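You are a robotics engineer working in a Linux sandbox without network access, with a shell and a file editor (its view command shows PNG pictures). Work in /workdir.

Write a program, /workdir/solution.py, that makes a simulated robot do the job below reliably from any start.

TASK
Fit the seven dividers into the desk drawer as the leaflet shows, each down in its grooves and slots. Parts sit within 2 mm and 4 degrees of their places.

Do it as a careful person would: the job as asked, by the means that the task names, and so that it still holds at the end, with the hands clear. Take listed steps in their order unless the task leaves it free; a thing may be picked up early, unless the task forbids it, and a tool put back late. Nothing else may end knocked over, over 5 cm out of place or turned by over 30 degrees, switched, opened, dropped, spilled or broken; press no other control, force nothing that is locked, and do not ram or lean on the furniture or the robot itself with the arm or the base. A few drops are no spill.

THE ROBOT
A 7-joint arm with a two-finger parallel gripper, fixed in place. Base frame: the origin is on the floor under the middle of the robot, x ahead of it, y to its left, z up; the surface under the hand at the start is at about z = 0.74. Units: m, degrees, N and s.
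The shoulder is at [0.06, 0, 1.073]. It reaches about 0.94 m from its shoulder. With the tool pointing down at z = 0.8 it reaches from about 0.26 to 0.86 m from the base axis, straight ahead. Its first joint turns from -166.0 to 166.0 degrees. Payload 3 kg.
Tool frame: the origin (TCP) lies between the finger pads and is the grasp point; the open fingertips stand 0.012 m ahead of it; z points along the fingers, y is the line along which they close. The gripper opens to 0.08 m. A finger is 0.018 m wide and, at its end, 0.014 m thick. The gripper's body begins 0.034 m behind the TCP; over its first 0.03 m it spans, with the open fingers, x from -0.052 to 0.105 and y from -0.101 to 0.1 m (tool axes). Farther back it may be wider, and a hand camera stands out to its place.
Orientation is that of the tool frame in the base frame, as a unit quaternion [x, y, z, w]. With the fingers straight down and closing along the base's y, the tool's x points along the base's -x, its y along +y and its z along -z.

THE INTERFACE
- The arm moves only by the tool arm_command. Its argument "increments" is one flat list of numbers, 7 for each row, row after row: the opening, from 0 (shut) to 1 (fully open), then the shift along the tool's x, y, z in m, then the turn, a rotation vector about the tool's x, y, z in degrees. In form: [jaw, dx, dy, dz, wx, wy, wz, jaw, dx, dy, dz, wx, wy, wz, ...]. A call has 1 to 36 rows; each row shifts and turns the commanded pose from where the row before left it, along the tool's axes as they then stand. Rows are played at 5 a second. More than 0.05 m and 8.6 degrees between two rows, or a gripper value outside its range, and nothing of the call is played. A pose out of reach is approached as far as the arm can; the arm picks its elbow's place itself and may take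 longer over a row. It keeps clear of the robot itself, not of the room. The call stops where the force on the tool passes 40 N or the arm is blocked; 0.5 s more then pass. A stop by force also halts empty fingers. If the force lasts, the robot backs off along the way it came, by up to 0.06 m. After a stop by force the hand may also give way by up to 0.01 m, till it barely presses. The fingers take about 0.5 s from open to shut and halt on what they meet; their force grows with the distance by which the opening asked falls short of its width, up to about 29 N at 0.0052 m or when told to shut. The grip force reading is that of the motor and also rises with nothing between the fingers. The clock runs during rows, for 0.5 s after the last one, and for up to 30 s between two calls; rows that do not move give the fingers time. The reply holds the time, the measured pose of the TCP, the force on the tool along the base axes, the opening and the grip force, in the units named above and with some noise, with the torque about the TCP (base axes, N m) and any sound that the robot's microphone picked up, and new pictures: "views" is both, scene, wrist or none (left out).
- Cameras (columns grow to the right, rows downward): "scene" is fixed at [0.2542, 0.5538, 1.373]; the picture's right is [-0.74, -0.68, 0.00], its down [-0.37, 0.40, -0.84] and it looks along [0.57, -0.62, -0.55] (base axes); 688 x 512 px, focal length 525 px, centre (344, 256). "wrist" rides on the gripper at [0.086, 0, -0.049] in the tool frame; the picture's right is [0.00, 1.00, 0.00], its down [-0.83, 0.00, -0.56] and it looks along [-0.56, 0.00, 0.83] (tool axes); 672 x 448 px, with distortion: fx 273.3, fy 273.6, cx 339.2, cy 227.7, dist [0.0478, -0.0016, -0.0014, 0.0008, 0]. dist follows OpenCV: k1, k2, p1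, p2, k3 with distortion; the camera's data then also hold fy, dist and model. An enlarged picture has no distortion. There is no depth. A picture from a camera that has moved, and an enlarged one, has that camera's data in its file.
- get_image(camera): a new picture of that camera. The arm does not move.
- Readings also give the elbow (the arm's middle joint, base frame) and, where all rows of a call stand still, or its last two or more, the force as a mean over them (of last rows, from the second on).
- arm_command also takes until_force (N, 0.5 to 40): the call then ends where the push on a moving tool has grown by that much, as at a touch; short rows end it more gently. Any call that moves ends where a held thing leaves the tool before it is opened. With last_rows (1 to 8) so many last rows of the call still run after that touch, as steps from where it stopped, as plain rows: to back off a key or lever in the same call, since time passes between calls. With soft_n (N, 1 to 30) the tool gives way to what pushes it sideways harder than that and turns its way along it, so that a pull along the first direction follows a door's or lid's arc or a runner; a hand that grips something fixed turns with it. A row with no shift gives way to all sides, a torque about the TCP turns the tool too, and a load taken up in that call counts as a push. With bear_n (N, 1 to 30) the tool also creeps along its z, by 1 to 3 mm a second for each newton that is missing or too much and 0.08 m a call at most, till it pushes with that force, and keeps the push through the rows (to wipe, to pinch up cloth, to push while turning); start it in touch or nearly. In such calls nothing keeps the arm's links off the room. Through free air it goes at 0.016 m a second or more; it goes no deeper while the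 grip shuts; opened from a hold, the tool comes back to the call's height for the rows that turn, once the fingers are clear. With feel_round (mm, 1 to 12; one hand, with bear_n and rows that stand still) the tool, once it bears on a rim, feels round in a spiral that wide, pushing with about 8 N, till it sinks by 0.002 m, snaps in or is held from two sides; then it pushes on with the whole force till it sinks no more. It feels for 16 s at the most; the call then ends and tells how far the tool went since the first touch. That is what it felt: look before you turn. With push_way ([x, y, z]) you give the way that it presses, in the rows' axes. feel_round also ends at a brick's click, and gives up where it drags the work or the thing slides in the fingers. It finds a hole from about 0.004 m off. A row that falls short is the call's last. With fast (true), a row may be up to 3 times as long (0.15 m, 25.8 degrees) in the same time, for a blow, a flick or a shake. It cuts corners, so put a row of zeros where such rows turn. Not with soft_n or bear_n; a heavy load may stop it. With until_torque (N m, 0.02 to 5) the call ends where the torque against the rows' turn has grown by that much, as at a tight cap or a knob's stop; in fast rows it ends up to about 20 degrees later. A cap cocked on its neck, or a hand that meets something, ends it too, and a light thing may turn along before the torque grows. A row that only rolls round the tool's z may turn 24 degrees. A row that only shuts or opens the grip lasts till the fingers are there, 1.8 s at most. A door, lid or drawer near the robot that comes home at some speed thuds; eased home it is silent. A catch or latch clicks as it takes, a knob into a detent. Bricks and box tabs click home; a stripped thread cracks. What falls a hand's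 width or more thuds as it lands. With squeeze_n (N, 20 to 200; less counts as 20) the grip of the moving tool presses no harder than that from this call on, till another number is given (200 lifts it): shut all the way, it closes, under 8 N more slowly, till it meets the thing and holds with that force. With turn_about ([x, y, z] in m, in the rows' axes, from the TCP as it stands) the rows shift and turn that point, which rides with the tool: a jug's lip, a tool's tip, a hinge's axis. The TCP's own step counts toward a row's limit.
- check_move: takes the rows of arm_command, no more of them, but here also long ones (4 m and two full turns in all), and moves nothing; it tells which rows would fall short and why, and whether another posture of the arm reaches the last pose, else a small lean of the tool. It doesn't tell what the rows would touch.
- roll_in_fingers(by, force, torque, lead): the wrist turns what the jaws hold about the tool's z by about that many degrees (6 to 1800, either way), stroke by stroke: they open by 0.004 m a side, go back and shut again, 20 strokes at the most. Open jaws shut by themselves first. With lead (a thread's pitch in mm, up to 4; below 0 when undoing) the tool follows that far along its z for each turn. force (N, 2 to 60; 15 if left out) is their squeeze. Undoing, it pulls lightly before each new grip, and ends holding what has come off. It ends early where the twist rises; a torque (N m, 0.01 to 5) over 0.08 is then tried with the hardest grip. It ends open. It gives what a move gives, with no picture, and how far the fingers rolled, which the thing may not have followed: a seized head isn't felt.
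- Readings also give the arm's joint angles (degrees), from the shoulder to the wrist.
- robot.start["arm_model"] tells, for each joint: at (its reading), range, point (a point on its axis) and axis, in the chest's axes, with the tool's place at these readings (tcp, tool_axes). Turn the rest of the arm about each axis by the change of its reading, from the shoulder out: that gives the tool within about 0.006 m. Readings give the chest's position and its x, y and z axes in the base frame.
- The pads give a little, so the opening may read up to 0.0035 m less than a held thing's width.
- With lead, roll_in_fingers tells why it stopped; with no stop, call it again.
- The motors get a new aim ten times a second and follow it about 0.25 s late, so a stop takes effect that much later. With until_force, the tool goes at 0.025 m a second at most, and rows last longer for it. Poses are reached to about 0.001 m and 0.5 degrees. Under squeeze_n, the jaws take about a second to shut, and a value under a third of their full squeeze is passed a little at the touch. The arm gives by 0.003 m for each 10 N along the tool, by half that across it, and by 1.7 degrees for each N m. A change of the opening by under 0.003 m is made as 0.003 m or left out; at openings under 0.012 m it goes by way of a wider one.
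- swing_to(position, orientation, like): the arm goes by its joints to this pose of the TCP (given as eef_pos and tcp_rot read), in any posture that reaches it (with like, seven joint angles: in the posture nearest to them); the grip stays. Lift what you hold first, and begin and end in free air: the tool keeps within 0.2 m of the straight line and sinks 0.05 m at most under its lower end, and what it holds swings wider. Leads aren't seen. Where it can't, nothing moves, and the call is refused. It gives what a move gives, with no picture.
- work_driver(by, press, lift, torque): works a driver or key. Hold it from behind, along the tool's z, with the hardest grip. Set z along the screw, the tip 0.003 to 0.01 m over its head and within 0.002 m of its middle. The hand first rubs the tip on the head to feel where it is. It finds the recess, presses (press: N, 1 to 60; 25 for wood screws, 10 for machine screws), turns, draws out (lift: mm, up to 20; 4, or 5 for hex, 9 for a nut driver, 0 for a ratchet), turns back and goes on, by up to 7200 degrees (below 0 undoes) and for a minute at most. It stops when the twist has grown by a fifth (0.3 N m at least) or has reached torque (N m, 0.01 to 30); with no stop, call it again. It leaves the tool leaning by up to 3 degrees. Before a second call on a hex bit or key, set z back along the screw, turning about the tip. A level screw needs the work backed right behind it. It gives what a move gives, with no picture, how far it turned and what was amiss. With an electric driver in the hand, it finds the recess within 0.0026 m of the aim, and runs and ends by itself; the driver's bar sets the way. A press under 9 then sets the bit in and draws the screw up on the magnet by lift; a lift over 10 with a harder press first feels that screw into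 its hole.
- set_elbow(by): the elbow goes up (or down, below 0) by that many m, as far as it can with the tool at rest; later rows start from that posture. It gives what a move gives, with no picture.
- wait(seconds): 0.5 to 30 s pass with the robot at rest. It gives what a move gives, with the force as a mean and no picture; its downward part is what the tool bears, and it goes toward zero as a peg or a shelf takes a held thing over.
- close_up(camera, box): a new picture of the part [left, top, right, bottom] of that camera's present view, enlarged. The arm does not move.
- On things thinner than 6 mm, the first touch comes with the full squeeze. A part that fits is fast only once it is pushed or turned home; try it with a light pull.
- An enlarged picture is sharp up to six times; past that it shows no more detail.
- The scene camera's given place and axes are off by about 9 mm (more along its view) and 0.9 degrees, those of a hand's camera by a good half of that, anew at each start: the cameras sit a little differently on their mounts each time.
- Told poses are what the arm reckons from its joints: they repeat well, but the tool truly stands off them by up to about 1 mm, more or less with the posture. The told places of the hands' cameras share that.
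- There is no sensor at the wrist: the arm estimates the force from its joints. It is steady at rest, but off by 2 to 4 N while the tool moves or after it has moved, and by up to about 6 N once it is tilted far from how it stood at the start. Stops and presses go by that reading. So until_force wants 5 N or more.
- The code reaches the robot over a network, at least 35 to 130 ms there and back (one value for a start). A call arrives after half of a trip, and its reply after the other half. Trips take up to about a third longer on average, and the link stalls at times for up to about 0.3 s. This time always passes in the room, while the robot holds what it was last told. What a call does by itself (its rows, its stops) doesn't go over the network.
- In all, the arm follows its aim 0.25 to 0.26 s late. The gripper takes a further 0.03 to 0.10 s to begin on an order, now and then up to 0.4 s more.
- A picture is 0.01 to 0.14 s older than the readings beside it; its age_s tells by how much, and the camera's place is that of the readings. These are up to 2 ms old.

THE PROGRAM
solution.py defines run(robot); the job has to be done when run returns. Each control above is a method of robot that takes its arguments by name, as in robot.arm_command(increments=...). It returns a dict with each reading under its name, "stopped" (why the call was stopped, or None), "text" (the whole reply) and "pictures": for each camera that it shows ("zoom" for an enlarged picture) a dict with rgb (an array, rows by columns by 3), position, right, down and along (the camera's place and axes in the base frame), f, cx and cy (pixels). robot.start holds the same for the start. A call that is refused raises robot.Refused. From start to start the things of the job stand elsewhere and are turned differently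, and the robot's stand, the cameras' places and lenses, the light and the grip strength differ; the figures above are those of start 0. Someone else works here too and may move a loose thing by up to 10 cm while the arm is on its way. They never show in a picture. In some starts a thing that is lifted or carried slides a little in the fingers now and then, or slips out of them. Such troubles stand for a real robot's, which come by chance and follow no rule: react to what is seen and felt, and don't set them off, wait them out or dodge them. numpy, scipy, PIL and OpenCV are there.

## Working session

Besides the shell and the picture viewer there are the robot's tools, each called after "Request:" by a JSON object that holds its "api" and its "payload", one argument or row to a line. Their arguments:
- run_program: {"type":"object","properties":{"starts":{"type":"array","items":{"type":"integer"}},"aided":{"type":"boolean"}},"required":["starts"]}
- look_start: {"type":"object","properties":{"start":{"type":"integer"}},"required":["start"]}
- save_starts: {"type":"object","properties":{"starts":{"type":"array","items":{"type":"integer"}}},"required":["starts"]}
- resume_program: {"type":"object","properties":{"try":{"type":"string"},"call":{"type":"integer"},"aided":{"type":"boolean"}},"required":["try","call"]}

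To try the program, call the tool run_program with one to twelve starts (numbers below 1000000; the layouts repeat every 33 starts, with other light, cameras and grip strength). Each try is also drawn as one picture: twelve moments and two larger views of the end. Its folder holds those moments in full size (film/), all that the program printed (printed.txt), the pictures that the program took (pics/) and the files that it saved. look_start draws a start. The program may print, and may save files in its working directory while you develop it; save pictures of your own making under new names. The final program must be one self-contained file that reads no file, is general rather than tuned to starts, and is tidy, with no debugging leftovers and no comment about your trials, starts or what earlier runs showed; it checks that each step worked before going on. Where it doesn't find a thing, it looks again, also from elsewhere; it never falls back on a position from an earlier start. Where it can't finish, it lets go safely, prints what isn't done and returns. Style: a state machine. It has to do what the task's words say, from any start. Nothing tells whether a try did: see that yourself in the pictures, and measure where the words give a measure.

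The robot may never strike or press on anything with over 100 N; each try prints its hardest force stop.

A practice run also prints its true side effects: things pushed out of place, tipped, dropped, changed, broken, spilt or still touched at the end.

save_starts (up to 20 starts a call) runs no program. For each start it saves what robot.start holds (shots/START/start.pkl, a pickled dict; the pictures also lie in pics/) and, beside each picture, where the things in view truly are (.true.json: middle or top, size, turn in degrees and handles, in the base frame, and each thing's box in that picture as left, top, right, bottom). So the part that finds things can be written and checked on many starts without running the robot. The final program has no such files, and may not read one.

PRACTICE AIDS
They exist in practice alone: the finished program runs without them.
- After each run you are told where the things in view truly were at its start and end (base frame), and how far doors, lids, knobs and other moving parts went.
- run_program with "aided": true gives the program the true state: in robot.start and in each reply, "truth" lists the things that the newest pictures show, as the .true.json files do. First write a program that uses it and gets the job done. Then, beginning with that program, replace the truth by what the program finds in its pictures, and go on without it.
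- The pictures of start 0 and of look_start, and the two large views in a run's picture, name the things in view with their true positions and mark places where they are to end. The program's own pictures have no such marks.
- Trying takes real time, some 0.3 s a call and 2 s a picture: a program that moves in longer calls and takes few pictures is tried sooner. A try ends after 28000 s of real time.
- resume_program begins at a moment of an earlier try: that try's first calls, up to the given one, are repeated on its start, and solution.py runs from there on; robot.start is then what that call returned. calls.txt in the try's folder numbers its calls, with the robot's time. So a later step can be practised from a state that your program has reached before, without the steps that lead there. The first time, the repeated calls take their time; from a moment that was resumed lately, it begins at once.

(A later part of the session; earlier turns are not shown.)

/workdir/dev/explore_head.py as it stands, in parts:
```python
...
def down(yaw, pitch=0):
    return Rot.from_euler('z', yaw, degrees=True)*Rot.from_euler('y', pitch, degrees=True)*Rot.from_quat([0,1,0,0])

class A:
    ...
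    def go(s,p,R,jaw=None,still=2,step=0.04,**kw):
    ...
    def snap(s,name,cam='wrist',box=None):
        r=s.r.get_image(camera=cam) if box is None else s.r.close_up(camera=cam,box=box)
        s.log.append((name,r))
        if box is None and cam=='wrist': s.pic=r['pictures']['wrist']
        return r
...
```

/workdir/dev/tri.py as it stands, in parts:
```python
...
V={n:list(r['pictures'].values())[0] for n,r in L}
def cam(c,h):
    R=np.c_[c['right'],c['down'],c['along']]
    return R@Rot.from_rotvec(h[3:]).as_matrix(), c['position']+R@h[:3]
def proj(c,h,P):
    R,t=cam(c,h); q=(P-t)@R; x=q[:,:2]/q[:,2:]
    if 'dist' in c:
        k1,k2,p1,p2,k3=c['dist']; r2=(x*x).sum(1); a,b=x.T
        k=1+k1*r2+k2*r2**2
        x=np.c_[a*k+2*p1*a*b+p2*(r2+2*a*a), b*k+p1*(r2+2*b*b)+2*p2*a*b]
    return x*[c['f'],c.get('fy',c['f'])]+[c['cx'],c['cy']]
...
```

View /tmp/m.png

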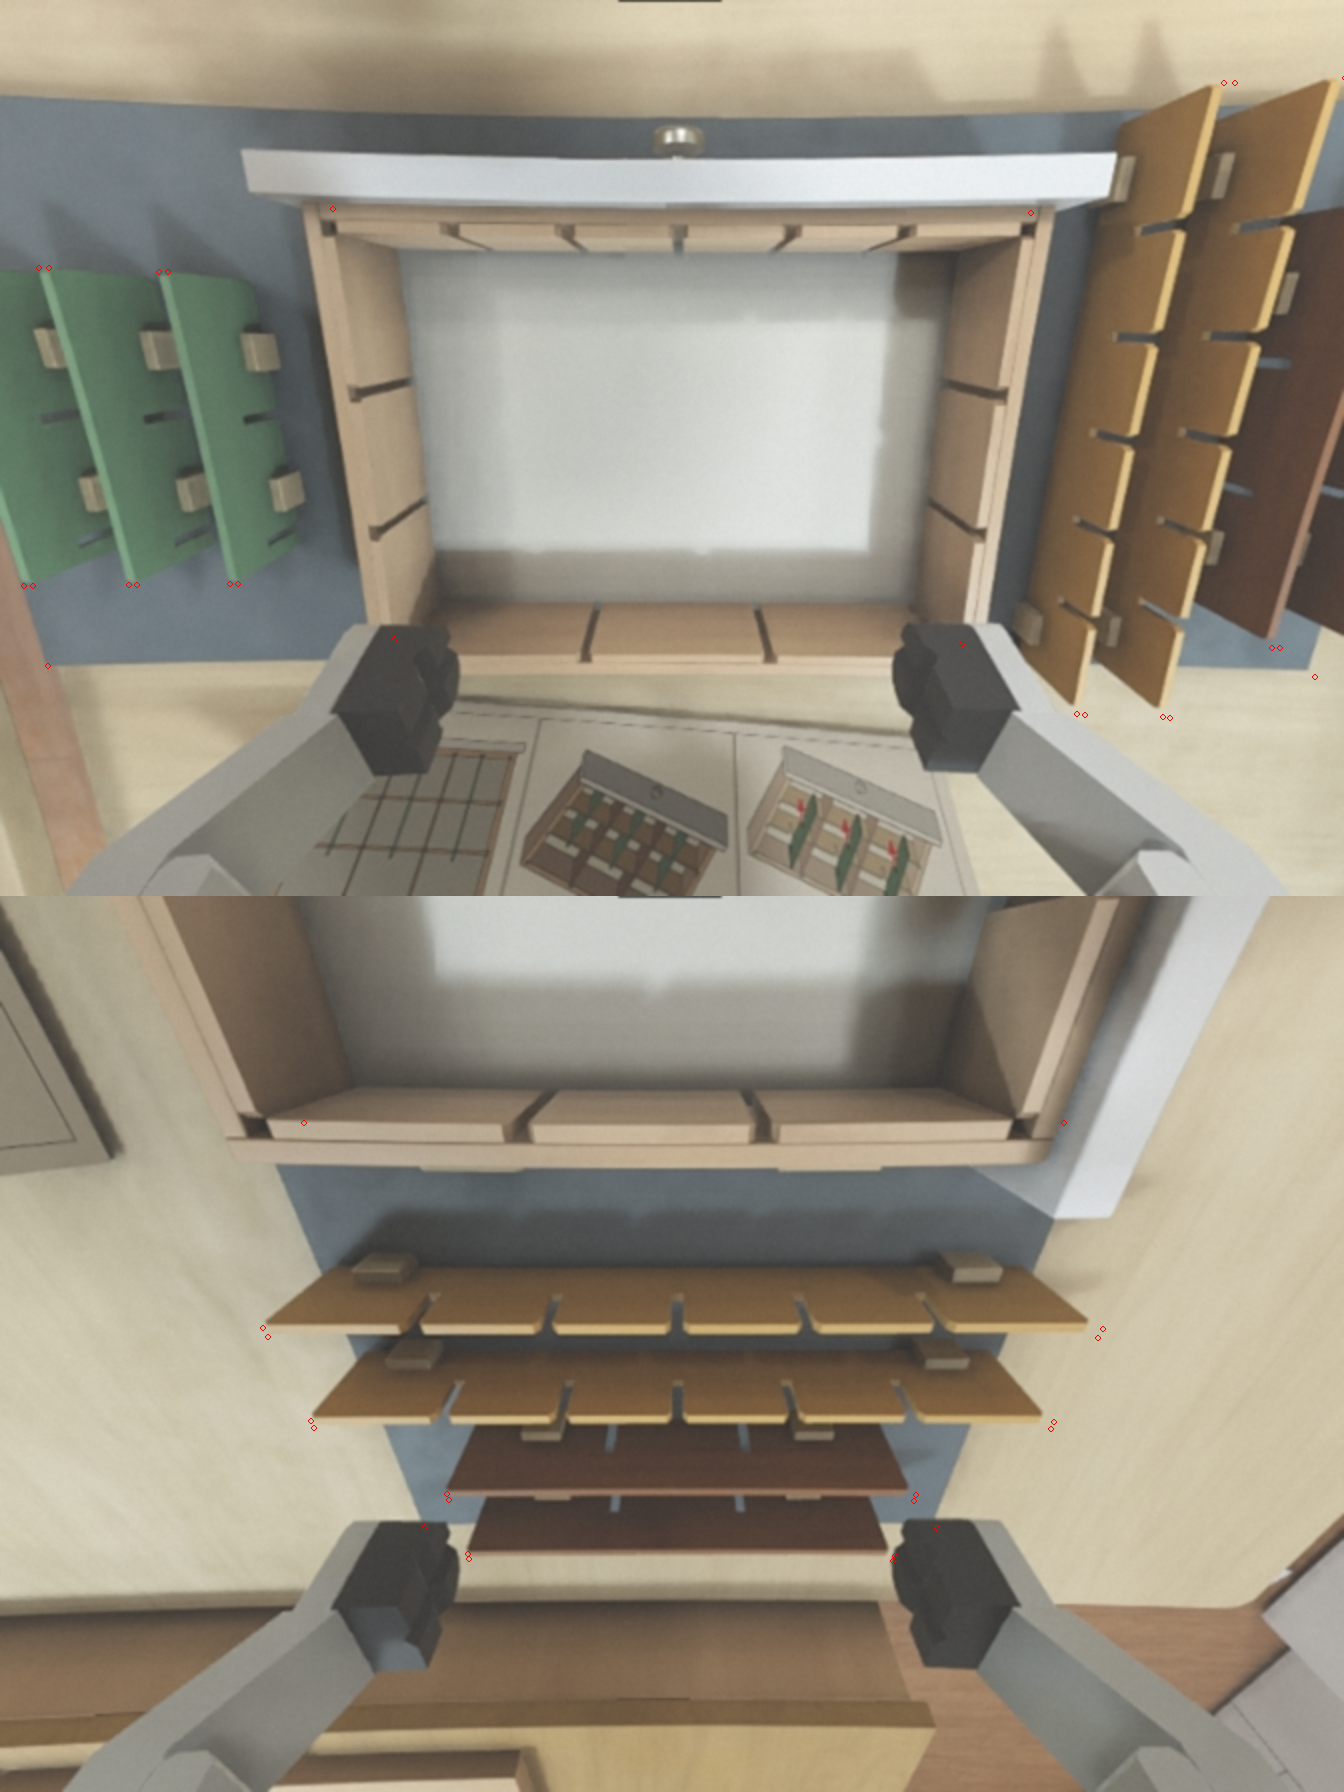

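```bash
cd /workdir; cat > dev/geo.py <<'E'
import sys; sys.path.insert(0,'dev')
from tri import *
from scipy.ndimage import map_coordinates
from PIL import Image, ImageDraw
P0=dict(u0=10,v0=0,A=149.5,B=104.5,tl=5.5,tw=7,H=60,F=6,g=2.5,c=2,tp=16,Hp=74,Wp=174,gl=35,gc=50,gs=100,sw=2.5,sd=25,ss1=-4.5,ss2=65.5,cs=35,ls1=50,ls2=100,th=2,hd=50,Ll=153.5,Lc=108.5,Ls=78,bw=160,bl=400,sdb=25)
def model(p):
    globals().update(p)
    E=[];Bx=[]
    def e(a,b,tag): E.append((a,b,tag))
    def box(x0,x1,y0,y1,z0,z1): Bx.append([[min(x0,x1),min(y0,y1),z0],[max(x0,x1),max(y0,y1),z1]])
    U=lambda u,v,z:(u0+u,v0+v,z)
    for s in (-1,1):
        cuts=[-B,-gl,gl,B]
        for a,b in zip(cuts,cuts[1:]): e(U(a+6,s*A,H),U(b-6,s*A,H),'top_in'); e(U(a+6,s*A,F),U(b-6,s*A,F),'floor')
        for q in (-gl,gl):
            for t in (-1,1): e(U(q+t*g,s*A,F+3),U(q+t*g,s*A,H-5),'groove')
        e(U(-B,s*(A+tl+tw),H),U(B+8,s*(A+tl+tw),H),'top_out')
        box(u0-B-tl-tw,u0+B+tl+tw,v0+s*A,v0+s*(A+tl+tw),0,H)
        gr=[-gc,gc] if s>0 else [-gs,-gc,0,gc,gs]
        cuts=[-A]+gr+[A]
        for a,b in zip(cuts,cuts[1:]): e(U(s*B,a+6,H),U(s*B,b-6,H),'top_in'); e(U(s*B,a+6,F),U(s*B,b-6,F),'floor')
        for q in gr:
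            for t in (-1,1): e(U(s*B,q+t*g,F+3),U(s*B,q+t*g,H-5),'groove')
        box(u0+s*B,u0+s*(B+tl+tw),v0-A,v0+A,0,H)
        e(U(-B-tl-tw-2,s*Wp,Hp),U(-B-tl-tw-tp+2,s*Wp,Hp),'panel')
        e(U(-B-tl-tw,s*Wp,5),U(-B-tl-tw,s*Wp,Hp-3),'panel')
    e(U(B+tl+tw,-A,H),U(B+tl+tw,A,H),'top_out')
    e(U(-B-tl-tw-tp,-Wp+3,Hp),U(-B-tl-tw-tp,Wp-3,Hp),'panel')
    e(U(-B-tl-tw,-Wp+3,Hp),U(-B-tl-tw,Wp-3,Hp),'panel')
    box(u0-B-tl-tw,u0-B-tl-tw-tp,-Wp,Wp,0,Hp)
    for v,Ln,k in [(225,Ll,'l'),(270,Ll,'l'),(315,Lc,'c'),(360,Lc,'c'),(-235,Ls,'s'),(-285,Ls,'s'),(-335,Ls,'s')]:
        box(-Ln,Ln,v-th,v+th,0,hd)
        sl={'l':[-ls2,-ls1,0,ls1,ls2],'c':[-cs,cs],'s':[ss1,ss2]}[k]
        cuts=[-Ln]+(sl if k=='l' else [])+[Ln]
        for t in (-th,th):
            for a,b in zip(cuts,cuts[1:]): e((a+6,v+t,hd),(b-6,v+t,hd),'dtop')
            for s in (-1,1): e((s*Ln,v+t,5),(s*Ln,v+t,hd-5),'dend')
            for q in sl:
                z0,z1=(sd+2,hd-4) if k=='l' else (4,sdb-2)
                for s in (-1,1): e((q+s*sw,v+t,z0),(q+s*sw,v+t,z1),'slot')
                z=sd if k=='l' else sdb
                e((q-1,v+t,z),(q+1,v+t,z),'slot')
    for s in (-1,1):
        e((s*bw,-bl+5,0),(s*bw,bl-5,0),'board'); e((-bw+5,s*bl,0),(bw-5,s*bl,0),'board')
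    O=np.array([665,-10,755.])
    return (np.array([x[0] for x in E])+O)/1000,(np.array([x[1] for x in E])+O)/1000,np.array([x[2] for x in E]),(np.array(Bx)+O)/1000
a,b,tags,Bx=model(P0)
idx=[];fr=[]
for i in range(len(a)):
    n=max(1,int(np.linalg.norm(b[i]-a[i])/0.003)); idx+=[i]*n; fr+=list((np.arange(n)+.5)/n)
idx=np.array(idx);fr=np.array(fr)[:,None]
def pts(p):
    a,b,_,Bx=model(p); d=(b-a)[idx]
    return a[idx]+fr*d,d/np.linalg.norm(d,axis=1,keepdims=True),Bx
def visible(t,P,Bx):
    d=P-t; d[np.abs(d)<1e-9]=1e-9
    lo=(Bx[:,0]+3e-4-t)[None]/d[:,None]; hi=(Bx[:,1]-3e-4-t)[None]/d[:,None]
    n=np.minimum(lo,hi).max(2); f=np.maximum(lo,hi).min(2)
    return ~((n<f)&(n<1)&(f>0)).any(1)
FM=np.zeros((448,672),np.uint8)
for s in (0,1):
    poly=np.array([[170,305],[235,305],[238,395],[130,448],[25,448],[150,340]])
    if s: poly[:,0]=675-poly[:,0]
    cv2.fillPoly(FM,[poly],1)
C0=V['top']
def measure(c,h,P,D,Bx,R):
    Rc,t=cam(c,h); q=(P-t)@Rc
    ok=(q[:,2]>0.03)&(np.hypot(q[:,0],q[:,1])<1.6*q[:,2])
    x=proj(c,h,P); x2=proj(c,h,P+1e-4*D); T=x2-x; ln=np.linalg.norm(T,axis=1); T/=ln[:,None]; N=T[:,::-1]*[1,-1]
    ok&=(x[:,0]>R+3)&(x[:,0]<668-R)&(x[:,1]>R+3)&(x[:,1]<444-R)&visible(t,P,Bx)&(ln*q[:,2]/c['f']>0.25e-4)
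    xf=proj({**c,**{k:C0[k] for k in('f','fy','cx','cy','dist')}},h,P)
    ok&=FM[np.clip(xf[:,1],0,447).astype(int),np.clip(xf[:,0],0,671).astype(int)]==0
    i=np.where(ok)[0]; x,T,N=x[i],T[i],N[i]
    if len(i)==0: return i,x,N,np.zeros(0)
    im=cv2.GaussianBlur(np.log(c['rgb'].astype(np.float32)+60),(0,0),0.6)
    o=np.arange(-R-1,R+1.01,.25)
    prof=0
    for k in (-1,0,1):
        m=(x[:,None]+o[None,:,None]*N[:,None]+k*T[:,None]).astype(np.float32)
        prof=prof+cv2.remap(im,m[...,0],m[...,1],cv2.INTER_CUBIC)/3
    g=np.linalg.norm(prof[:,4:]-prof[:,:-4],axis=2); o=o[2:-2]
    pk=(g[:,1:-1]>g[:,:-2])&(g[:,1:-1]>=g[:,2:])&(g[:,1:-1]>0.03)
    sc=np.where(pk,np.sqrt(g[:,1:-1])*np.exp(-o[1:-1]**2/(R*R*.8)),0); j=sc.argmax(1)+1; r=np.arange(len(j))
    good=sc.max(1)>0
    off=o[j]+.25*.5*(g[r,j-1]-g[r,j+1])/np.minimum(g[r,j-1]-2*g[r,j]+g[r,j+1],-1e-9)
    return i[good],(x+off[:,None]*N)[good],N[good],off[good]
names=[n for n in V if n not in('leafscene',)]
def solve(p,h,dv,free,names,R,use=None):
    P,D,Bx=pts(p); M={}
    for n in names:
        z=V[n]['f']/273.3
        m=measure(V[n],h+dv[key(n)],P,D,Bx,int(np.ceil(R*z**.7)))
        if use: k=np.isin(tags[idx[m[0]]],use); m=[x[k] for x in m]
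        if len(m[0]): M[n]=m
    ks=sorted({key(n) for n in M})
    def unpack(x):
        q=dict(p); q.update({k:p[k]+x[6+j] for j,k in enumerate(free)})
        d=dict(dv); d.update({k:dv[k]+x[6+len(free)+6*j:12+len(free)+6*j]*1e-3 for j,k in enumerate(ks)})
        return q,h+x[:6]*1e-3,d
    def res(x):
        q,hh,d=unpack(x); P=pts(q)[0]
        r=[((proj(V[n],hh+d[key(n)],P[m[0]])-m[1])*m[2]).sum(1)/(V[n]['f']/273.3)**.7 for n,m in M.items()]
        return np.concatenate(r), np.concatenate([d[k]/np.r_[[4e-4]*3,[1e-3]*3]*1.5 for k in ks]+[x[6:6+len(free)]*.2])
    x=np.zeros(6+len(free)+6*len(ks)); r0,p0=res(x)
    J=np.array([np.concatenate(res(x+0.01*e))-np.r_[r0,p0] for e in np.eye(len(x))],dtype=np.float32).T/0.01
    for it in range(12):
        r=np.r_[r0,p0]+J@x; w=np.ones(len(r)); w[:len(r0)]=1/(1+(r[:len(r0)]/(R/6))**2)
        x-=np.linalg.solve((J*w[:,None]).T@J+1e-6*np.eye(len(x)),J.T@(w*r))
    print(R,len(r0),'med',np.median(np.abs(r[:len(r0)])).round(3))
    return (*unpack(x),M)
def key(n): return tuple(np.round(V[n]['position'],2))
if __name__=='__main__':
    p=dict(P0);h=np.zeros(6);dv={key(n):np.zeros(6) for n in names}
    full=[n for n in names if V[n]['f']<300]
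    for R in (8,8,6,4): p,h,dv,M=solve(p,h,dv,[],full,R,['board','dend','dtop']); dv={k:0*v for k,v in dv.items()}
    print(h)
    dr='u0 v0 A B tw H F tp Hp Wp gl gc gs'.split()
    for R in (6,5,4,3,3): p,h,dv,M=solve(p,h,dv,dr,full,R)
    fr_=[k for k in P0 if k not in('c','Ll','hd')]
    for R in (3,2,2,1.5,1.5): p,h,dv,M=solve(p,h,dv,fr_,names,R)
    print({k:round(float(v),2) for k,v in p.items()}); print(h*1e3)
    for k,v in dv.items(): print(np.array(k),np.round(v*1e3,2))
    pickle.dump((p,h,dv),open('dev/geo.pkl','wb'))
    P,D,Bx=pts(p)
    W=Image.new('RGB',(1344,896*2))
    for j,n in enumerate(['top','mid90']):
        I=Image.fromarray(V[n]['rgb']).resize((1344,896),Image.BICUBIC); d=ImageDraw.Draw(I)
        for (x,y),o in zip(proj(V[n],h+dv[key(n)],P[M[n][0]]),M[n][3]): d.ellipse([2*x-.5,2*y-.5,2*x+1.5,2*y+1.5],fill=(255,0,0) if abs(o)>.5 else (0,0,255))
        W.paste(I,(0,896*j))
    W.save('/tmp/m.png')
E
time python3 dev/geo.py
```

```text
8 9199 med 0.356
8 9325 med 0.238
6 9446 med 0.217
4 9514 med 0.204
[ 0.00016685  0.00271609 -0.00171671  0.00194726  0.00361187  0.00346298]
6 21707 med 0.23
5 21618 med 0.218
4 21624 med 0.211
3 21585 med 0.208
3 21596 med 0.209
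3 24031 med 0.159
2 23977 med 0.157
2 23968 med 0.157
1.5 23976 med 0.157
1.5 23972 med 0.157
{'u0': 10.17, 'v0': 0.12, 'A': 149.95, 'B': 104.97, 'tl': 5.51, 'tw': 6.34, 'H': 61.92, 'F': 6.11, 'g': 2.4, 'c': 2.0, 'tp': 15.94, 'Hp': 73.89, 'Wp': 173.69, 'gl': 34.98, 'gc': 49.96, 'gs': 99.87, 'sw': 2.43, 'sd': 24.84, 'ss1': -3.98, 'ss2': 65.91, 'cs': 34.92, 'ls1': 49.92, 'ls2': 99.78, 'th': 2.16, 'hd': 50.0, 'Ll': 153.5, 'Lc': 108.1, 'Ls': 77.56, 'bw': 159.53, 'bl': 399.7, 'sdb': 25.71}
[ 0.21637099  3.01073042 -1.37181641  2.6505697   3.64023223  3.51126849]
[ 0.52 -0.01  1.03] [-0.06 -0.2  -0.1   0.14 -0.83 -0.25]
[ 0.6  -0.01  1.08] [-0.03 -0.28  0.06  0.07 -0.2   0.06]
[0.6  0.28 1.03] [-0.11 -0.09 -0.33  0.15 -0.48 -0.09]
[ 0.6  -0.3   1.02] [-0.02 -0.15 -0.14  0.37  0.15  0.  ]
[ 0.67 -0.17  0.98] [-0.34  0.47  0.33 -0.76 -0.46  0.03]
[0.66 0.08 0.98] [-0.2   0.7   0.11 -0.7  -0.08  0.19]
[ 0.58 -0.01  0.98] [-0.15 -0.16 -0.11 -0.26 -0.62 -0.35]
[ 0.67 -0.1   0.98] [ 0.49 -0.08 -0.18  0.39  0.77 -0.02]
[0.67 0.1  0.98] [ 0.49 -0.35 -0.18  0.61  1.06 -0.02]
[0.68 0.11 0.95] [-0.28 -0.24 -0.02  0.06 -0.37 -0.55]
[0.7  0.01 0.93] [ 0.55 -0.2  -0.09  0.41  0.87 -0.12]
[0.7  0.13 0.95] [ 0.62 -0.57  0.12  0.35  0.84 -0.05]
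[ 0.67 -0.08  0.9 ] [-0.55  0.39  0.37 -0.2  -0.58  0.79]
[0.67 0.46 0.93] [-0.4   0.92  0.19 -0.76  0.47  0.3 ]
[ 0.57 -0.01  1.  ] [-0.01 -0.16 -0.03  0.12 -0.54  0.07]
real	0m17.301s
user	0m22.825s
sys	0m0.798s
```

View /tmp/m.png

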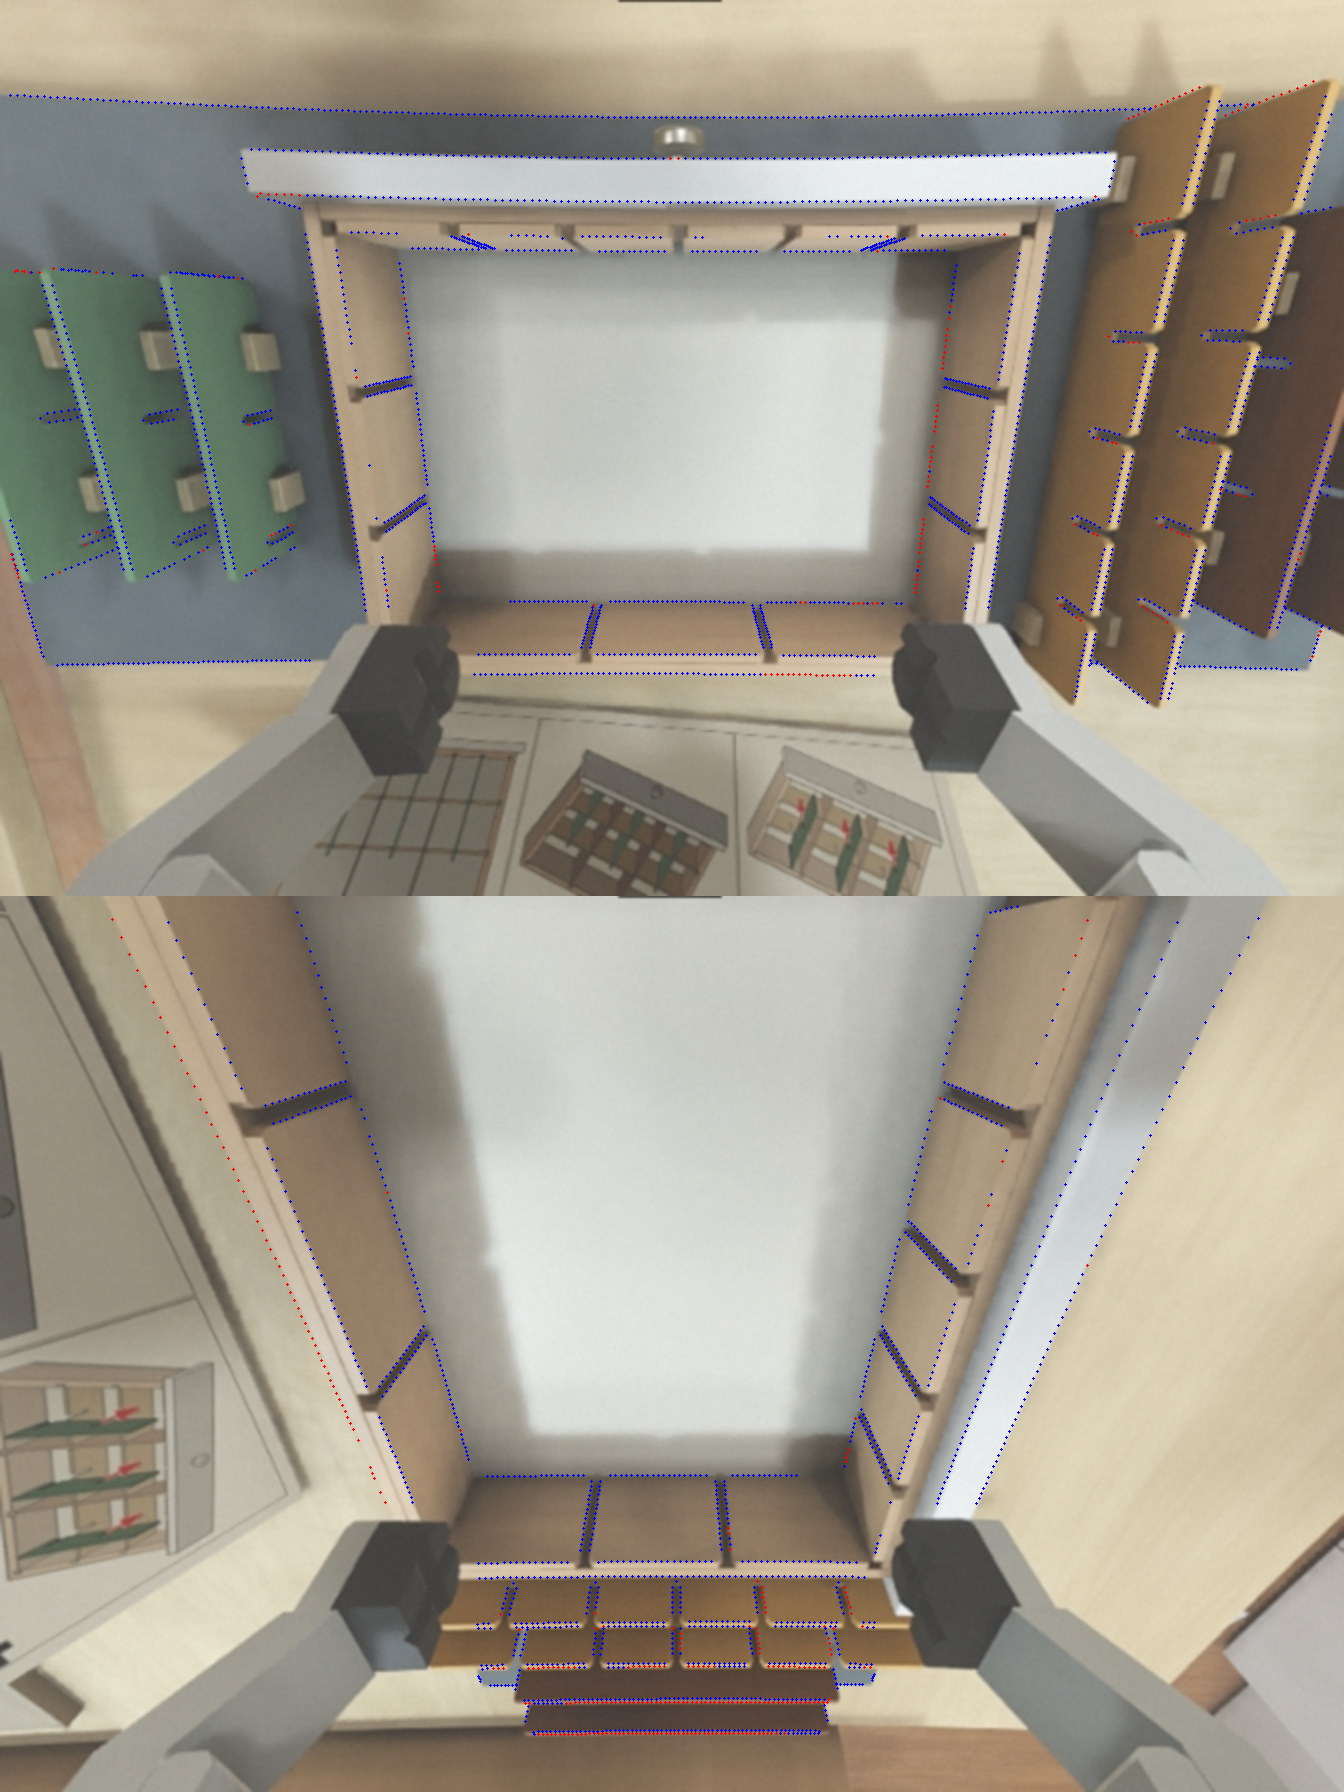

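```bash
cd /workdir; cat dev/explore_head.py > solution.py; cat >> solution.py <<'E'
def run(robot):
    a=A(robot)
    L=[t for t in robot.start['truth'] if t['name']=='long divider'][0]
    yaw=L['yaw']; K=Rot.from_euler('z',yaw,degrees=True)
    c=np.array([*L['centre'][:2],0.755])-K.apply([0,.225,0])
    W=lambda u,v,z: c+K.apply(np.array([u,v,z])/1000)
    plan=[(225,0,(45,0),90),(270,0,(-25,0),90),(315,-58,(10,50),0),(360,-58,(10,-50),0),(-235,-27,(-21,100),0),(-285,-27,(-21,0),0),(-335,-27,(-21,-100),0)]
    for k,(v,off,(tu,tv),ty) in enumerate(plan):
        print('=====',k)
        a.go(W(off,v,150),down(yaw),jaw=0.3); a.snap(f'{k}_above')
        a.go(W(off,v,42),down(yaw),step=0.02)
        a.go(a.p,a.R,jaw=0,still=5); a.snap(f'{k}_grip')
        a.go(W(off,v,140),down(yaw),step=0.02); a.snap(f'{k}_lift')
        a.snap(f'{k}_liftz','wrist',[170,100,506,324])
        T=lambda z: W(tu+(off if ty==0 else 0),tv,z+42)
        a.go(T(98),down(yaw+ty)); 
        a.go(T(68),down(yaw+ty),step=0.01); a.snap(f'{k}_hover')
        for z in (64,61,58,52,40,33,29,20,10,5):
            r=a.go(T(z),a.R,step=0.003,until_force=8)
            if r['stopped']: break
        a.snap(f'{k}_down')
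        a.go(a.p,a.R,jaw=0.2,still=3)
        a.go(T(110),down(yaw+ty),step=0.02); r=a.snap(f'{k}_after')
        print([(t['name'],t['centre'],t['yaw'],t['tilt']) for t in r['truth'] if t['name'].endswith('divider') and t['centre'][2]>0.781])
    a.go(W(0,0,245),down(yaw,20),jaw=1); a.snap('end')
    pickle.dump(a.log,open('log.pkl','wb'))
E
```

```text
(no output)
```

Request:
{"api": "run_program", "payload": {
  "starts": [3],
  "aided": true
}}

```text
start 3: the program ran to its end; ended at 231 s after 177 calls; force stops 0; side effects: none; picture: runs/006_start3/film.png
truly, at the start (base frame, m): long divider middle [0.665, 0.215, 0.78], turned 0.0 degrees; long divider middle [0.665, 0.26, 0.78], turned 0.0 degrees; cross divider middle [0.665, 0.305, 0.78], turned 0.0 degrees; cross divider middle [0.665, 0.35, 0.78], turned 0.0 degrees; short divider middle [0.665, -0.245, 0.78], turned 0.0 degrees; short divider middle [0.665, -0.295, 0.78], turned 0.0 degrees; short divider middle [0.665, -0.345, 0.78], turned 0.0 degrees; grooved desk drawer middle [0.658, -0.01, 0.792], turned -90.0 degrees; divider kit board middle [0.665, -0.01, 0.756], turned -90.0 degrees
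truly, at the end (base frame, m): long divider middle [0.71, -0.011, 0.786], turned 90.0 degrees; long divider middle [0.64, -0.011, 0.786], turned 90.0 degrees; cross divider middle [0.675, 0.04, 0.786], turned 0.0 degrees; cross divider middle [0.675, -0.06, 0.786], turned 0.0 degrees; short divider middle [0.645, 0.09, 0.786], turned 0.0 degrees; short divider middle [0.644, -0.01, 0.786], turned 0.0 degrees; short divider middle [0.644, -0.11, 0.786], turned 0.0 degrees; grooved desk drawer middle [0.658, -0.01, 0.792], turned -90.0 degrees; divider kit board middle [0.665, -0.01, 0.756], turned -90.0 degrees; divider leaflet middle [0.972, -0.045, 0.873], turned -95.0 degrees
truly, parts that move: first panel cam turns from 0 (shut) to 170 (open) degrees: -0 at the start, -0 to -0 on the way, -0 at the end; island right top drawer slides from 0 (shut) to 351 (open) mm: 0 at the start, 0 to 0 on the way, 0 at the end
[0.8, 1.1, -0.1] [-0.2, 0.13, 0.01] 0.024 0.1
go [ 0.638 -0.345  0.797] err [-0.4 -0.3 -1.9] [0.   0.   0.23] None [-0.3, 0.2, 0.3] [0.12, 0.02, 0.04] 0.024 0.0
go [ 0.638 -0.345  0.797] err [-0.4 -0.3 -1.9] [0.   0.   0.23] None [-0.5, 0.2, 0.4] [0.12, 0.0, 0.03] 0.004 21.7
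go [ 0.638 -0.345  0.895] err [-0.8  0.  -1.4] [-0.11  0.    0.23] None [0.1, 0.6, -0.8] [0.01, 0.07, 0.07] 0.004 22.1
go [ 0.617 -0.11   0.895] err [-1.1  0.  -2.2] [0.   0.   0.23] None [0.1, 0.1, -0.3] [0.31, -0.11, 0.01] 0.004 21.9
go [ 0.617 -0.11   0.865] err [-0.2  0.2 -2.4] [0.   0.   0.23] None [0.1, -0.2, 0.3] [0.17, 0.09, 0.13] 0.004 21.8
go [ 0.617 -0.11   0.861] err [-0.2  0.3 -1.7] [0.   0.   0.23] None [-0.1, 0.2, 0.5] [0.04, 0.05, 0.14] 0.004 22.2
go [ 0.617 -0.11   0.858] err [-0.2  0.  -1.7] [0.   0.   0.23] None [0.1, 0.1, 0.6] [0.1, -0.12, 0.04] 0.004 21.7
go [ 0.617 -0.11   0.855] err [-0.2  0.  -2.3] [0.   0.   0.23] None [0.1, 0.0, 0.6] [0.15, -0.01, 0.11] 0.004 21.5
go [ 0.617 -0.11   0.849] err [-0.5 -0.1 -1.9] [0.   0.   0.23] None [-0.3, -0.4, 0.2] [0.17, -0.07, 0.17] 0.004 21.7
go [ 0.617 -0.11   0.837] err [-0.3  0.  -1.9] [0.   0.   0.23] None [0.5, 0.8, 0.8] [0.05, -0.01, 0.16] 0.004 21.6
go [ 0.617 -0.11   0.83 ] err [-0.7 -0.2 -1.7] [0.   0.   0.23] None [-0.1, 0.8, -0.3] [0.13, -0.02, 0.07] 0.004 22.2
go [ 0.617 -0.11   0.826] err [-0.7 -0.1 -1.5] [0.   0.   0.23] None [0.1, 0.9, -0.1] [0.04, 0.1, -0.1] 0.004 21.8
go [ 0.617 -0.11   0.817] err [-0.9 -0.1 -1.7] [0.   0.   0.23] None [-0.2, 0.7, 0.5] [0.06, 0.04, 0.09] 0.004 21.8
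go [ 0.617 -0.11   0.807] err [-0.8  0.  -2. ] [0.   0.   0.23] None [0.3, 0.6, -0.1] [0.09, 0.13, 0.19] 0.004 21.5
go [ 0.617 -0.11   0.802] err [-0.6  0.1 -1.2] [ 0.   -0.11  0.23] None [0.6, 0.5, 2.0] [0.04, -0.29, -0.1] 0.004 22.2
go [ 0.617 -0.11   0.802] err [-0.5  0.  -1.9] [ 0.   -0.11  0.23] None [0.3, 0.3, -0.4] [0.12, -0.07, -0.11] 0.016 0.1
go [ 0.617 -0.11   0.907] err [-1.3  0.  -2. ] [0.   0.   0.23] None [0.1, 1.4, -0.8] [0.05, 0.05, -0.11] 0.016 0.1
[('long divider', [0.71, -0.011, 0.786], 90.0, 0), ('long divider', [0.64, -0.011, 0.786], 90.0, 0), ('cross divider', [0.675, 0.04, 0.786], 0.0, 0), ('cross divider', [0.675, -0.06, 0.786], 0.0, 0), ('short divider', [0.645, 0.09, 0.786], 0.0, 0), ('short divider', [0.644, -0.01, 0.786], 0.0, 0), ('short divider', [0.644, -0.11, 0.786], 0.0, 0)]
go [ 0.665 -0.01   1.   ] err [-0.9  0.2 -2.1] [-0.25 -0.19 -0.07] None [-0.7, 0.7, -0.5] [0.01, -0.05, -0.02] 0.0799 0.0
```

```bash
cd /workdir/runs/006_start3; grep -v "^\[" printed.txt | sed -e 's/^go //' -e 's/None//' -e 's/  */ /g' | head -58 | cut -c1-150; python3 -c "
from PIL import Image, ImageDraw
import pickle
L=dict(pickle.load(open('log.pkl','rb')))
W=Image.new('RGB',(672*3,448*3))
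for i,n in enumerate('0_grip 0_lift 0_hover 2_grip 2_hover 2_after 4_liftz 5_hover end'.split()):
    I=Image.fromarray(list(L[n]['pictures'].values())[0]['rgb']); ImageDraw.Draw(I).text((5,5),n,fill=(255,0,0))
    W.paste(I,(672*(i%3),448*(i//3)))
W.save('/tmp/m.png')
"
```

```text
===== 0
[0.665 0.215 0.905] err [-0.4 0.2 -0.7] [ 0.11 -0.11 -0.11] [-0.2, 0.9, -1.1] [-0.09, -0.01, 0.03] 0.024 0.1
[0.665 0.215 0.797] err [-0.1 -0.3 -1.1] [ 0.11 -0.11 0. ] [0.1, 0.5, 1.1] [0.05, -0.06, -0.06] 0.024 0.1
[0.665 0.215 0.797] err [-0.1 0. 0.1] [ 0.11 -0.11 0. ] [0.1, 0.4, 1.6] [0.17, -0.06, -0.05] 0.004 21.9
[0.665 0.215 0.895] err [-0.4 0.3 0. ] [ 0.11 -0.11 0. ] [-0.2, 0.0, -1.8] [0.08, 0.02, -0.24] 0.004 22.1
[ 0.71 -0.01 0.895] err [-0.1 -0.3 -0.6] [ 0. 0.16 -0.32] [0.5, 1.7, -0.4] [-0.09, 0.14, -0.09] 0.004 22.3
[ 0.71 -0.01 0.865] err [ 0.4 0.1 -0.6] [0. 0.16 0.16] [-0.1, -0.1, 1.2] [0.07, -0.09, 0.04] 0.004 21.8
[ 0.71 -0.01 0.861] err [ 0.3 -0.1 -0.6] [0. 0.16 0.16] [0.3, 0.3, 1.0] [0.01, -0.05, -0.16] 0.004 21.7
[ 0.71 -0.01 0.858] err [ 0.5 0.1 -0.3] [0. 0.16 0.16] [1.1, 0.3, 0.9] [-0.11, -0.08, 0.11] 0.004 21.7
[ 0.71 -0.01 0.855] err [ 0.2 0. -0.2] [0. 0.16 0.16] [1.0, 0.4, 0.5] [0.09, 0.08, 0.13] 0.004 22.1
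[ 0.71 -0.01 0.849] err [ 0.5 -0.1 -0.7] [0. 0.16 0.16] [0.9, 0.2, 0.9] [0.02, 0.04, 0.03] 0.004 22.1
[ 0.71 -0.01 0.837] err [ 0.3 -0.3 -0.1] [0. 0.16 0.16] [1.2, -0.4, 1.1] [0.02, -0.02, -0.04] 0.004 22.2
[ 0.71 -0.01 0.83] err [ 0.5 -0.5 -0.6] [0. 0.16 0.16] [0.9, 0.4, 1.0] [0.05, 0.05, 0.0] 0.004 22.0
[ 0.71 -0.01 0.826] err [ 0.4 -0.5 0.1] [0. 0.16 0.16] [0.6, 0.5, 0.7] [0.0, 0.04, 0.07] 0.004 22.3
[ 0.71 -0.01 0.817] err [ 0.2 -0.2 -0.4] [0. 0.16 0.16] [0.1, 0.4, 1.3] [-0.08, 0.06, 0.08] 0.004 21.8
[ 0.71 -0.01 0.807] err [ 0.3 -0.2 -0.5] [0. 0.16 0.16] [0.2, 0.2, 1.2] [0.02, -0.02, 0.11] 0.004 21.6
[ 0.71 -0.01 0.802] err [ 0.2 -0.4 1. ] [0. 0.16 0.08] [-0.8, 0.0, 3.7] [-0.02, -0.11, 0.03] 0.004 22.0
[ 0.71 -0.01 0.802] err [ 0.1 -0.3 -0.5] [0. 0.16 0.08] [0.4, 0.0, 0.9] [0.04, -0.06, 0.12] 0.016 0.0
[ 0.71 -0.01 0.907] err [ 0.3 0. -0.6] [0. 0.16 0.08] [0.0, 0.8, -1.8] [-0.17, -0.01, -0.29] 0.016 0.1
===== 1
[0.665 0.26 0.905] err [-0.2 -0.1 -0.8] [-0.11 0. -0.23] [0.7, -0.9, -0.4] [0.14, 0.11, 0.12] 0.024 0.2
[0.665 0.26 0.797] err [ 0.2 -0.4 -0.7] [-0.11 0. -0.11] [1.0, 0.9, 0.0] [-0.02, -0.02, 0.0] 0.024 0.1
[0.665 0.26 0.797] err [ 0.3 -0.3 -0.6] [-0.11 0. 0. ] [1.3, 1.3, 0.0] [0.07, -0.08, -0.03] 0.004 22.3
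[0.665 0.26 0.895] err [-0.1 0.1 -1. ] [-0.11 0. -0.11] [1.4, 0.7, -0.1] [-0.09, 0.04, -0.08] 0.004 22.6
[ 0.64 -0.01 0.895] err [ 0. 0.4 -0.9] [ 0.08 -0.08 -0.4 ] [0.6, 1.7, -0.8] [-0.03, 0.05, 0.04] 0.004 22.0
[ 0.64 -0.01 0.865] err [ 0. 0.2 -1. ] [ 0.08 -0.08 0.08] [0.1, 0.3, 1.2] [0.18, -0.15, 0.03] 0.004 21.7
[ 0.64 -0.01 0.861] err [ 0.3 0.5 -0.5] [ 0.08 -0.08 0.08] [0.3, 0.3, 1.0] [0.01, -0.06, 0.06] 0.004 22.2
[ 0.64 -0.01 0.858] err [ 0.2 0.2 -0.8] [ 0.08 -0.08 0.08] [0.2, 0.3, 1.0] [-0.04, -0.07, 0.06] 0.004 22.1
[ 0.64 -0.01 0.855] err [ 0.3 0.4 -0.6] [ 0.08 -0.08 0.08] [-0.1, 0.4, 1.2] [0.14, 0.02, 0.01] 0.004 21.9
[ 0.64 -0.01 0.849] err [ 0.2 0.2 -1.1] [ 0.08 -0.08 0.08] [0.4, -0.4, 1.2] [0.19, 0.0, 0.15] 0.004 21.9
[ 0.64 -0.01 0.837] err [ 0.4 0.1 -0.9] [ 0.08 -0.08 0.08] [-0.8, 0.5, 0.8] [0.04, -0.11, 0.14] 0.004 21.7
[ 0.64 -0.01 0.83] err [ 0.5 -0.4 -0.1] [ 0.08 -0.08 0.08] [0.0, 0.3, 0.7] [0.06, -0.12, 0.2] 0.004 22.2
[ 0.64 -0.01 0.826] err [ 0.4 -0.3 -0.2] [ 0.08 -0.08 0.08] [0.4, 0.5, 0.0] [0.1, -0.14, 0.06] 0.004 22.2
[ 0.64 -0.01 0.817] err [ 0.2 0. -1. ] [ 0.08 -0.08 0.08] [0.6, 0.2, 0.4] [0.02, -0.14, 0.18] 0.004 22.2
[ 0.64 -0.01 0.807] err [ 0.1 0. -1.4] [ 0.08 -0.08 0.08] [0.5, 0.4, 0.5] [0.14, 0.14, 0.01] 0.004 21.4
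[ 0.64 -0.01 0.802] err [0.1 0.1 0.5] [ 0.08 -0.08 0.16] [0.2, 0.5, 2.7] [-0.06, 0.06, -0.1] 0.004 21.7
[ 0.64 -0.01 0.802] err [ 0.1 0. -1.1] [ 0.08 -0.08 0.16] [0.5, 0.7, 0.5] [-0.01, -0.01, -0.04] 0.016 0.2
[ 0.64 -0.01 0.907] err [-0.1 -0.2 -0.8] [ 0.08 -0.08 0.16] [0.3, 0.3, -0.7] [0.07, 0.02, 0.05] 0.016 0.0
===== 2
[0.607 0.305 0.905] err [-0.1 0.1 -1.9] [-0.11 0.11 0.23] [0.2, -1.0, 1.2] [0.07, -0.12, -0.05] 0.024 0.1
[0.607 0.305 0.797] err [ 0. 0.1 -2.1] [-0.11 0.11 0.23] [-0.3, -0.3, 1.0] [0.04, -0.14, 0.12] 0.024 0.1
[0.607 0.305 0.797] err [ 0. 0.1 -2. ] [-0.11 0.11 0.23] [-0.4, -0.2, 1.1] [0.04, -0.16, 0.12] 0.004 21.6
[0.607 0.305 0.895] err [-0.2 0.3 -1.6] [-0.11 0.11 0.23] [0.5, 1.2, -1.2] [0.06, 0.02, 0.06] 0.004 22.2
[0.617 0.04 0.895] err [-0.7 -0.1 -1.8] [-0.11 0.11 0.23] [0.3, 0.3, 0.6] [0.25, -0.02, -0.04] 0.004 22.1
[0.617 0.04 0.865] err [-0.6 -0.1 -1.7] [-0.11 0.11 0.23] [0.4, -0.7, 0.4] [0.23, 0.15, 0.11] 0.004 22.6
[0.617 0.04 0.861] err [-0.4 0. -1.3] [-0.11 0.11 0.23] [0.5, -0.5, 0.7] [0.04, 0.06, 0.03] 0.004 22.0
[0.617 0.04 0.858] err [-0.7 0.1 -1.2] [-0.11 0.11 0.23] [0.4, -0.3, 0.9] [0.09, -0.07, 0.03] 0.004 22.2
[0.617 0.04 0.855] err [-0.1 -0.1 -1.1] [-0.11 0.11 0.23] [0.7, 0.2, 0.6] [0.13, 0.08, 0.03] 0.004 21.8
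[0.617 0.04 0.849] err [-0.3 0. -1.3] [-0.11 0.11 0.23] [1.1, 0.4, 0.4] [0.06, -0.02, 0.17] 0.004 21.6
[0.617 0.04 0.837] err [-0.5 0. -1.3] [-0.11 0.11 0.23] [1.4, 0.3, 1.3] [0.13, 0.18, 0.13] 0.004 21.8
[0.617 0.04 0.83 ] err [-0.1 0. -1.5] [-0.11 0.11 0.23] [1.2, 0.8, 1.7] [-0.01, 0.23, 0.05] 0.004 22.1
[0.617 0.04 0.826] err [-0.2 -0.1 -1.6] [-0.11 0.11 0.23] [1.0, 0.3, 1.7] [0.11, 0.01, 0.03] 0.004 22.1
[0.617 0.04 0.817] err [-0.2 0. -1.2] [-0.11 0.11 0.23] [1.2, -0.5, 1.9] [0.05, 0.16, 0.09] 0.004 22.0
[0.617 0.04 0.807] err [-0.4 0. -1.4] [-0.11 0.11 0.23] [0.8, 0.4, 0.8] [-0.07, 0.14, -0.06] 0.004 21.6
[0.617 0.04 0.802] err [-0.4 0. -1. ] [-0.11 0.11 0.23] [0.5, 0.7, 1.9] [0.06, -0.08, -0.02] 0.004 21.9
[0.617 0.04 0.802] err [-0.2 -0.1 -1.7] [-0.11 0.11 0.23] [0.4, 0.9, 1.6] [-0.04, -0.06, -0.01] 0.016 0.0
[0.617 0.04 0.907] err [-0.7 0.1 -1. ] [-0.11 0.11 0.23] [-0.5, 1.0, -1.0] [0.0, -0.07, -0.11] 0.016 0.0
===== 3
```

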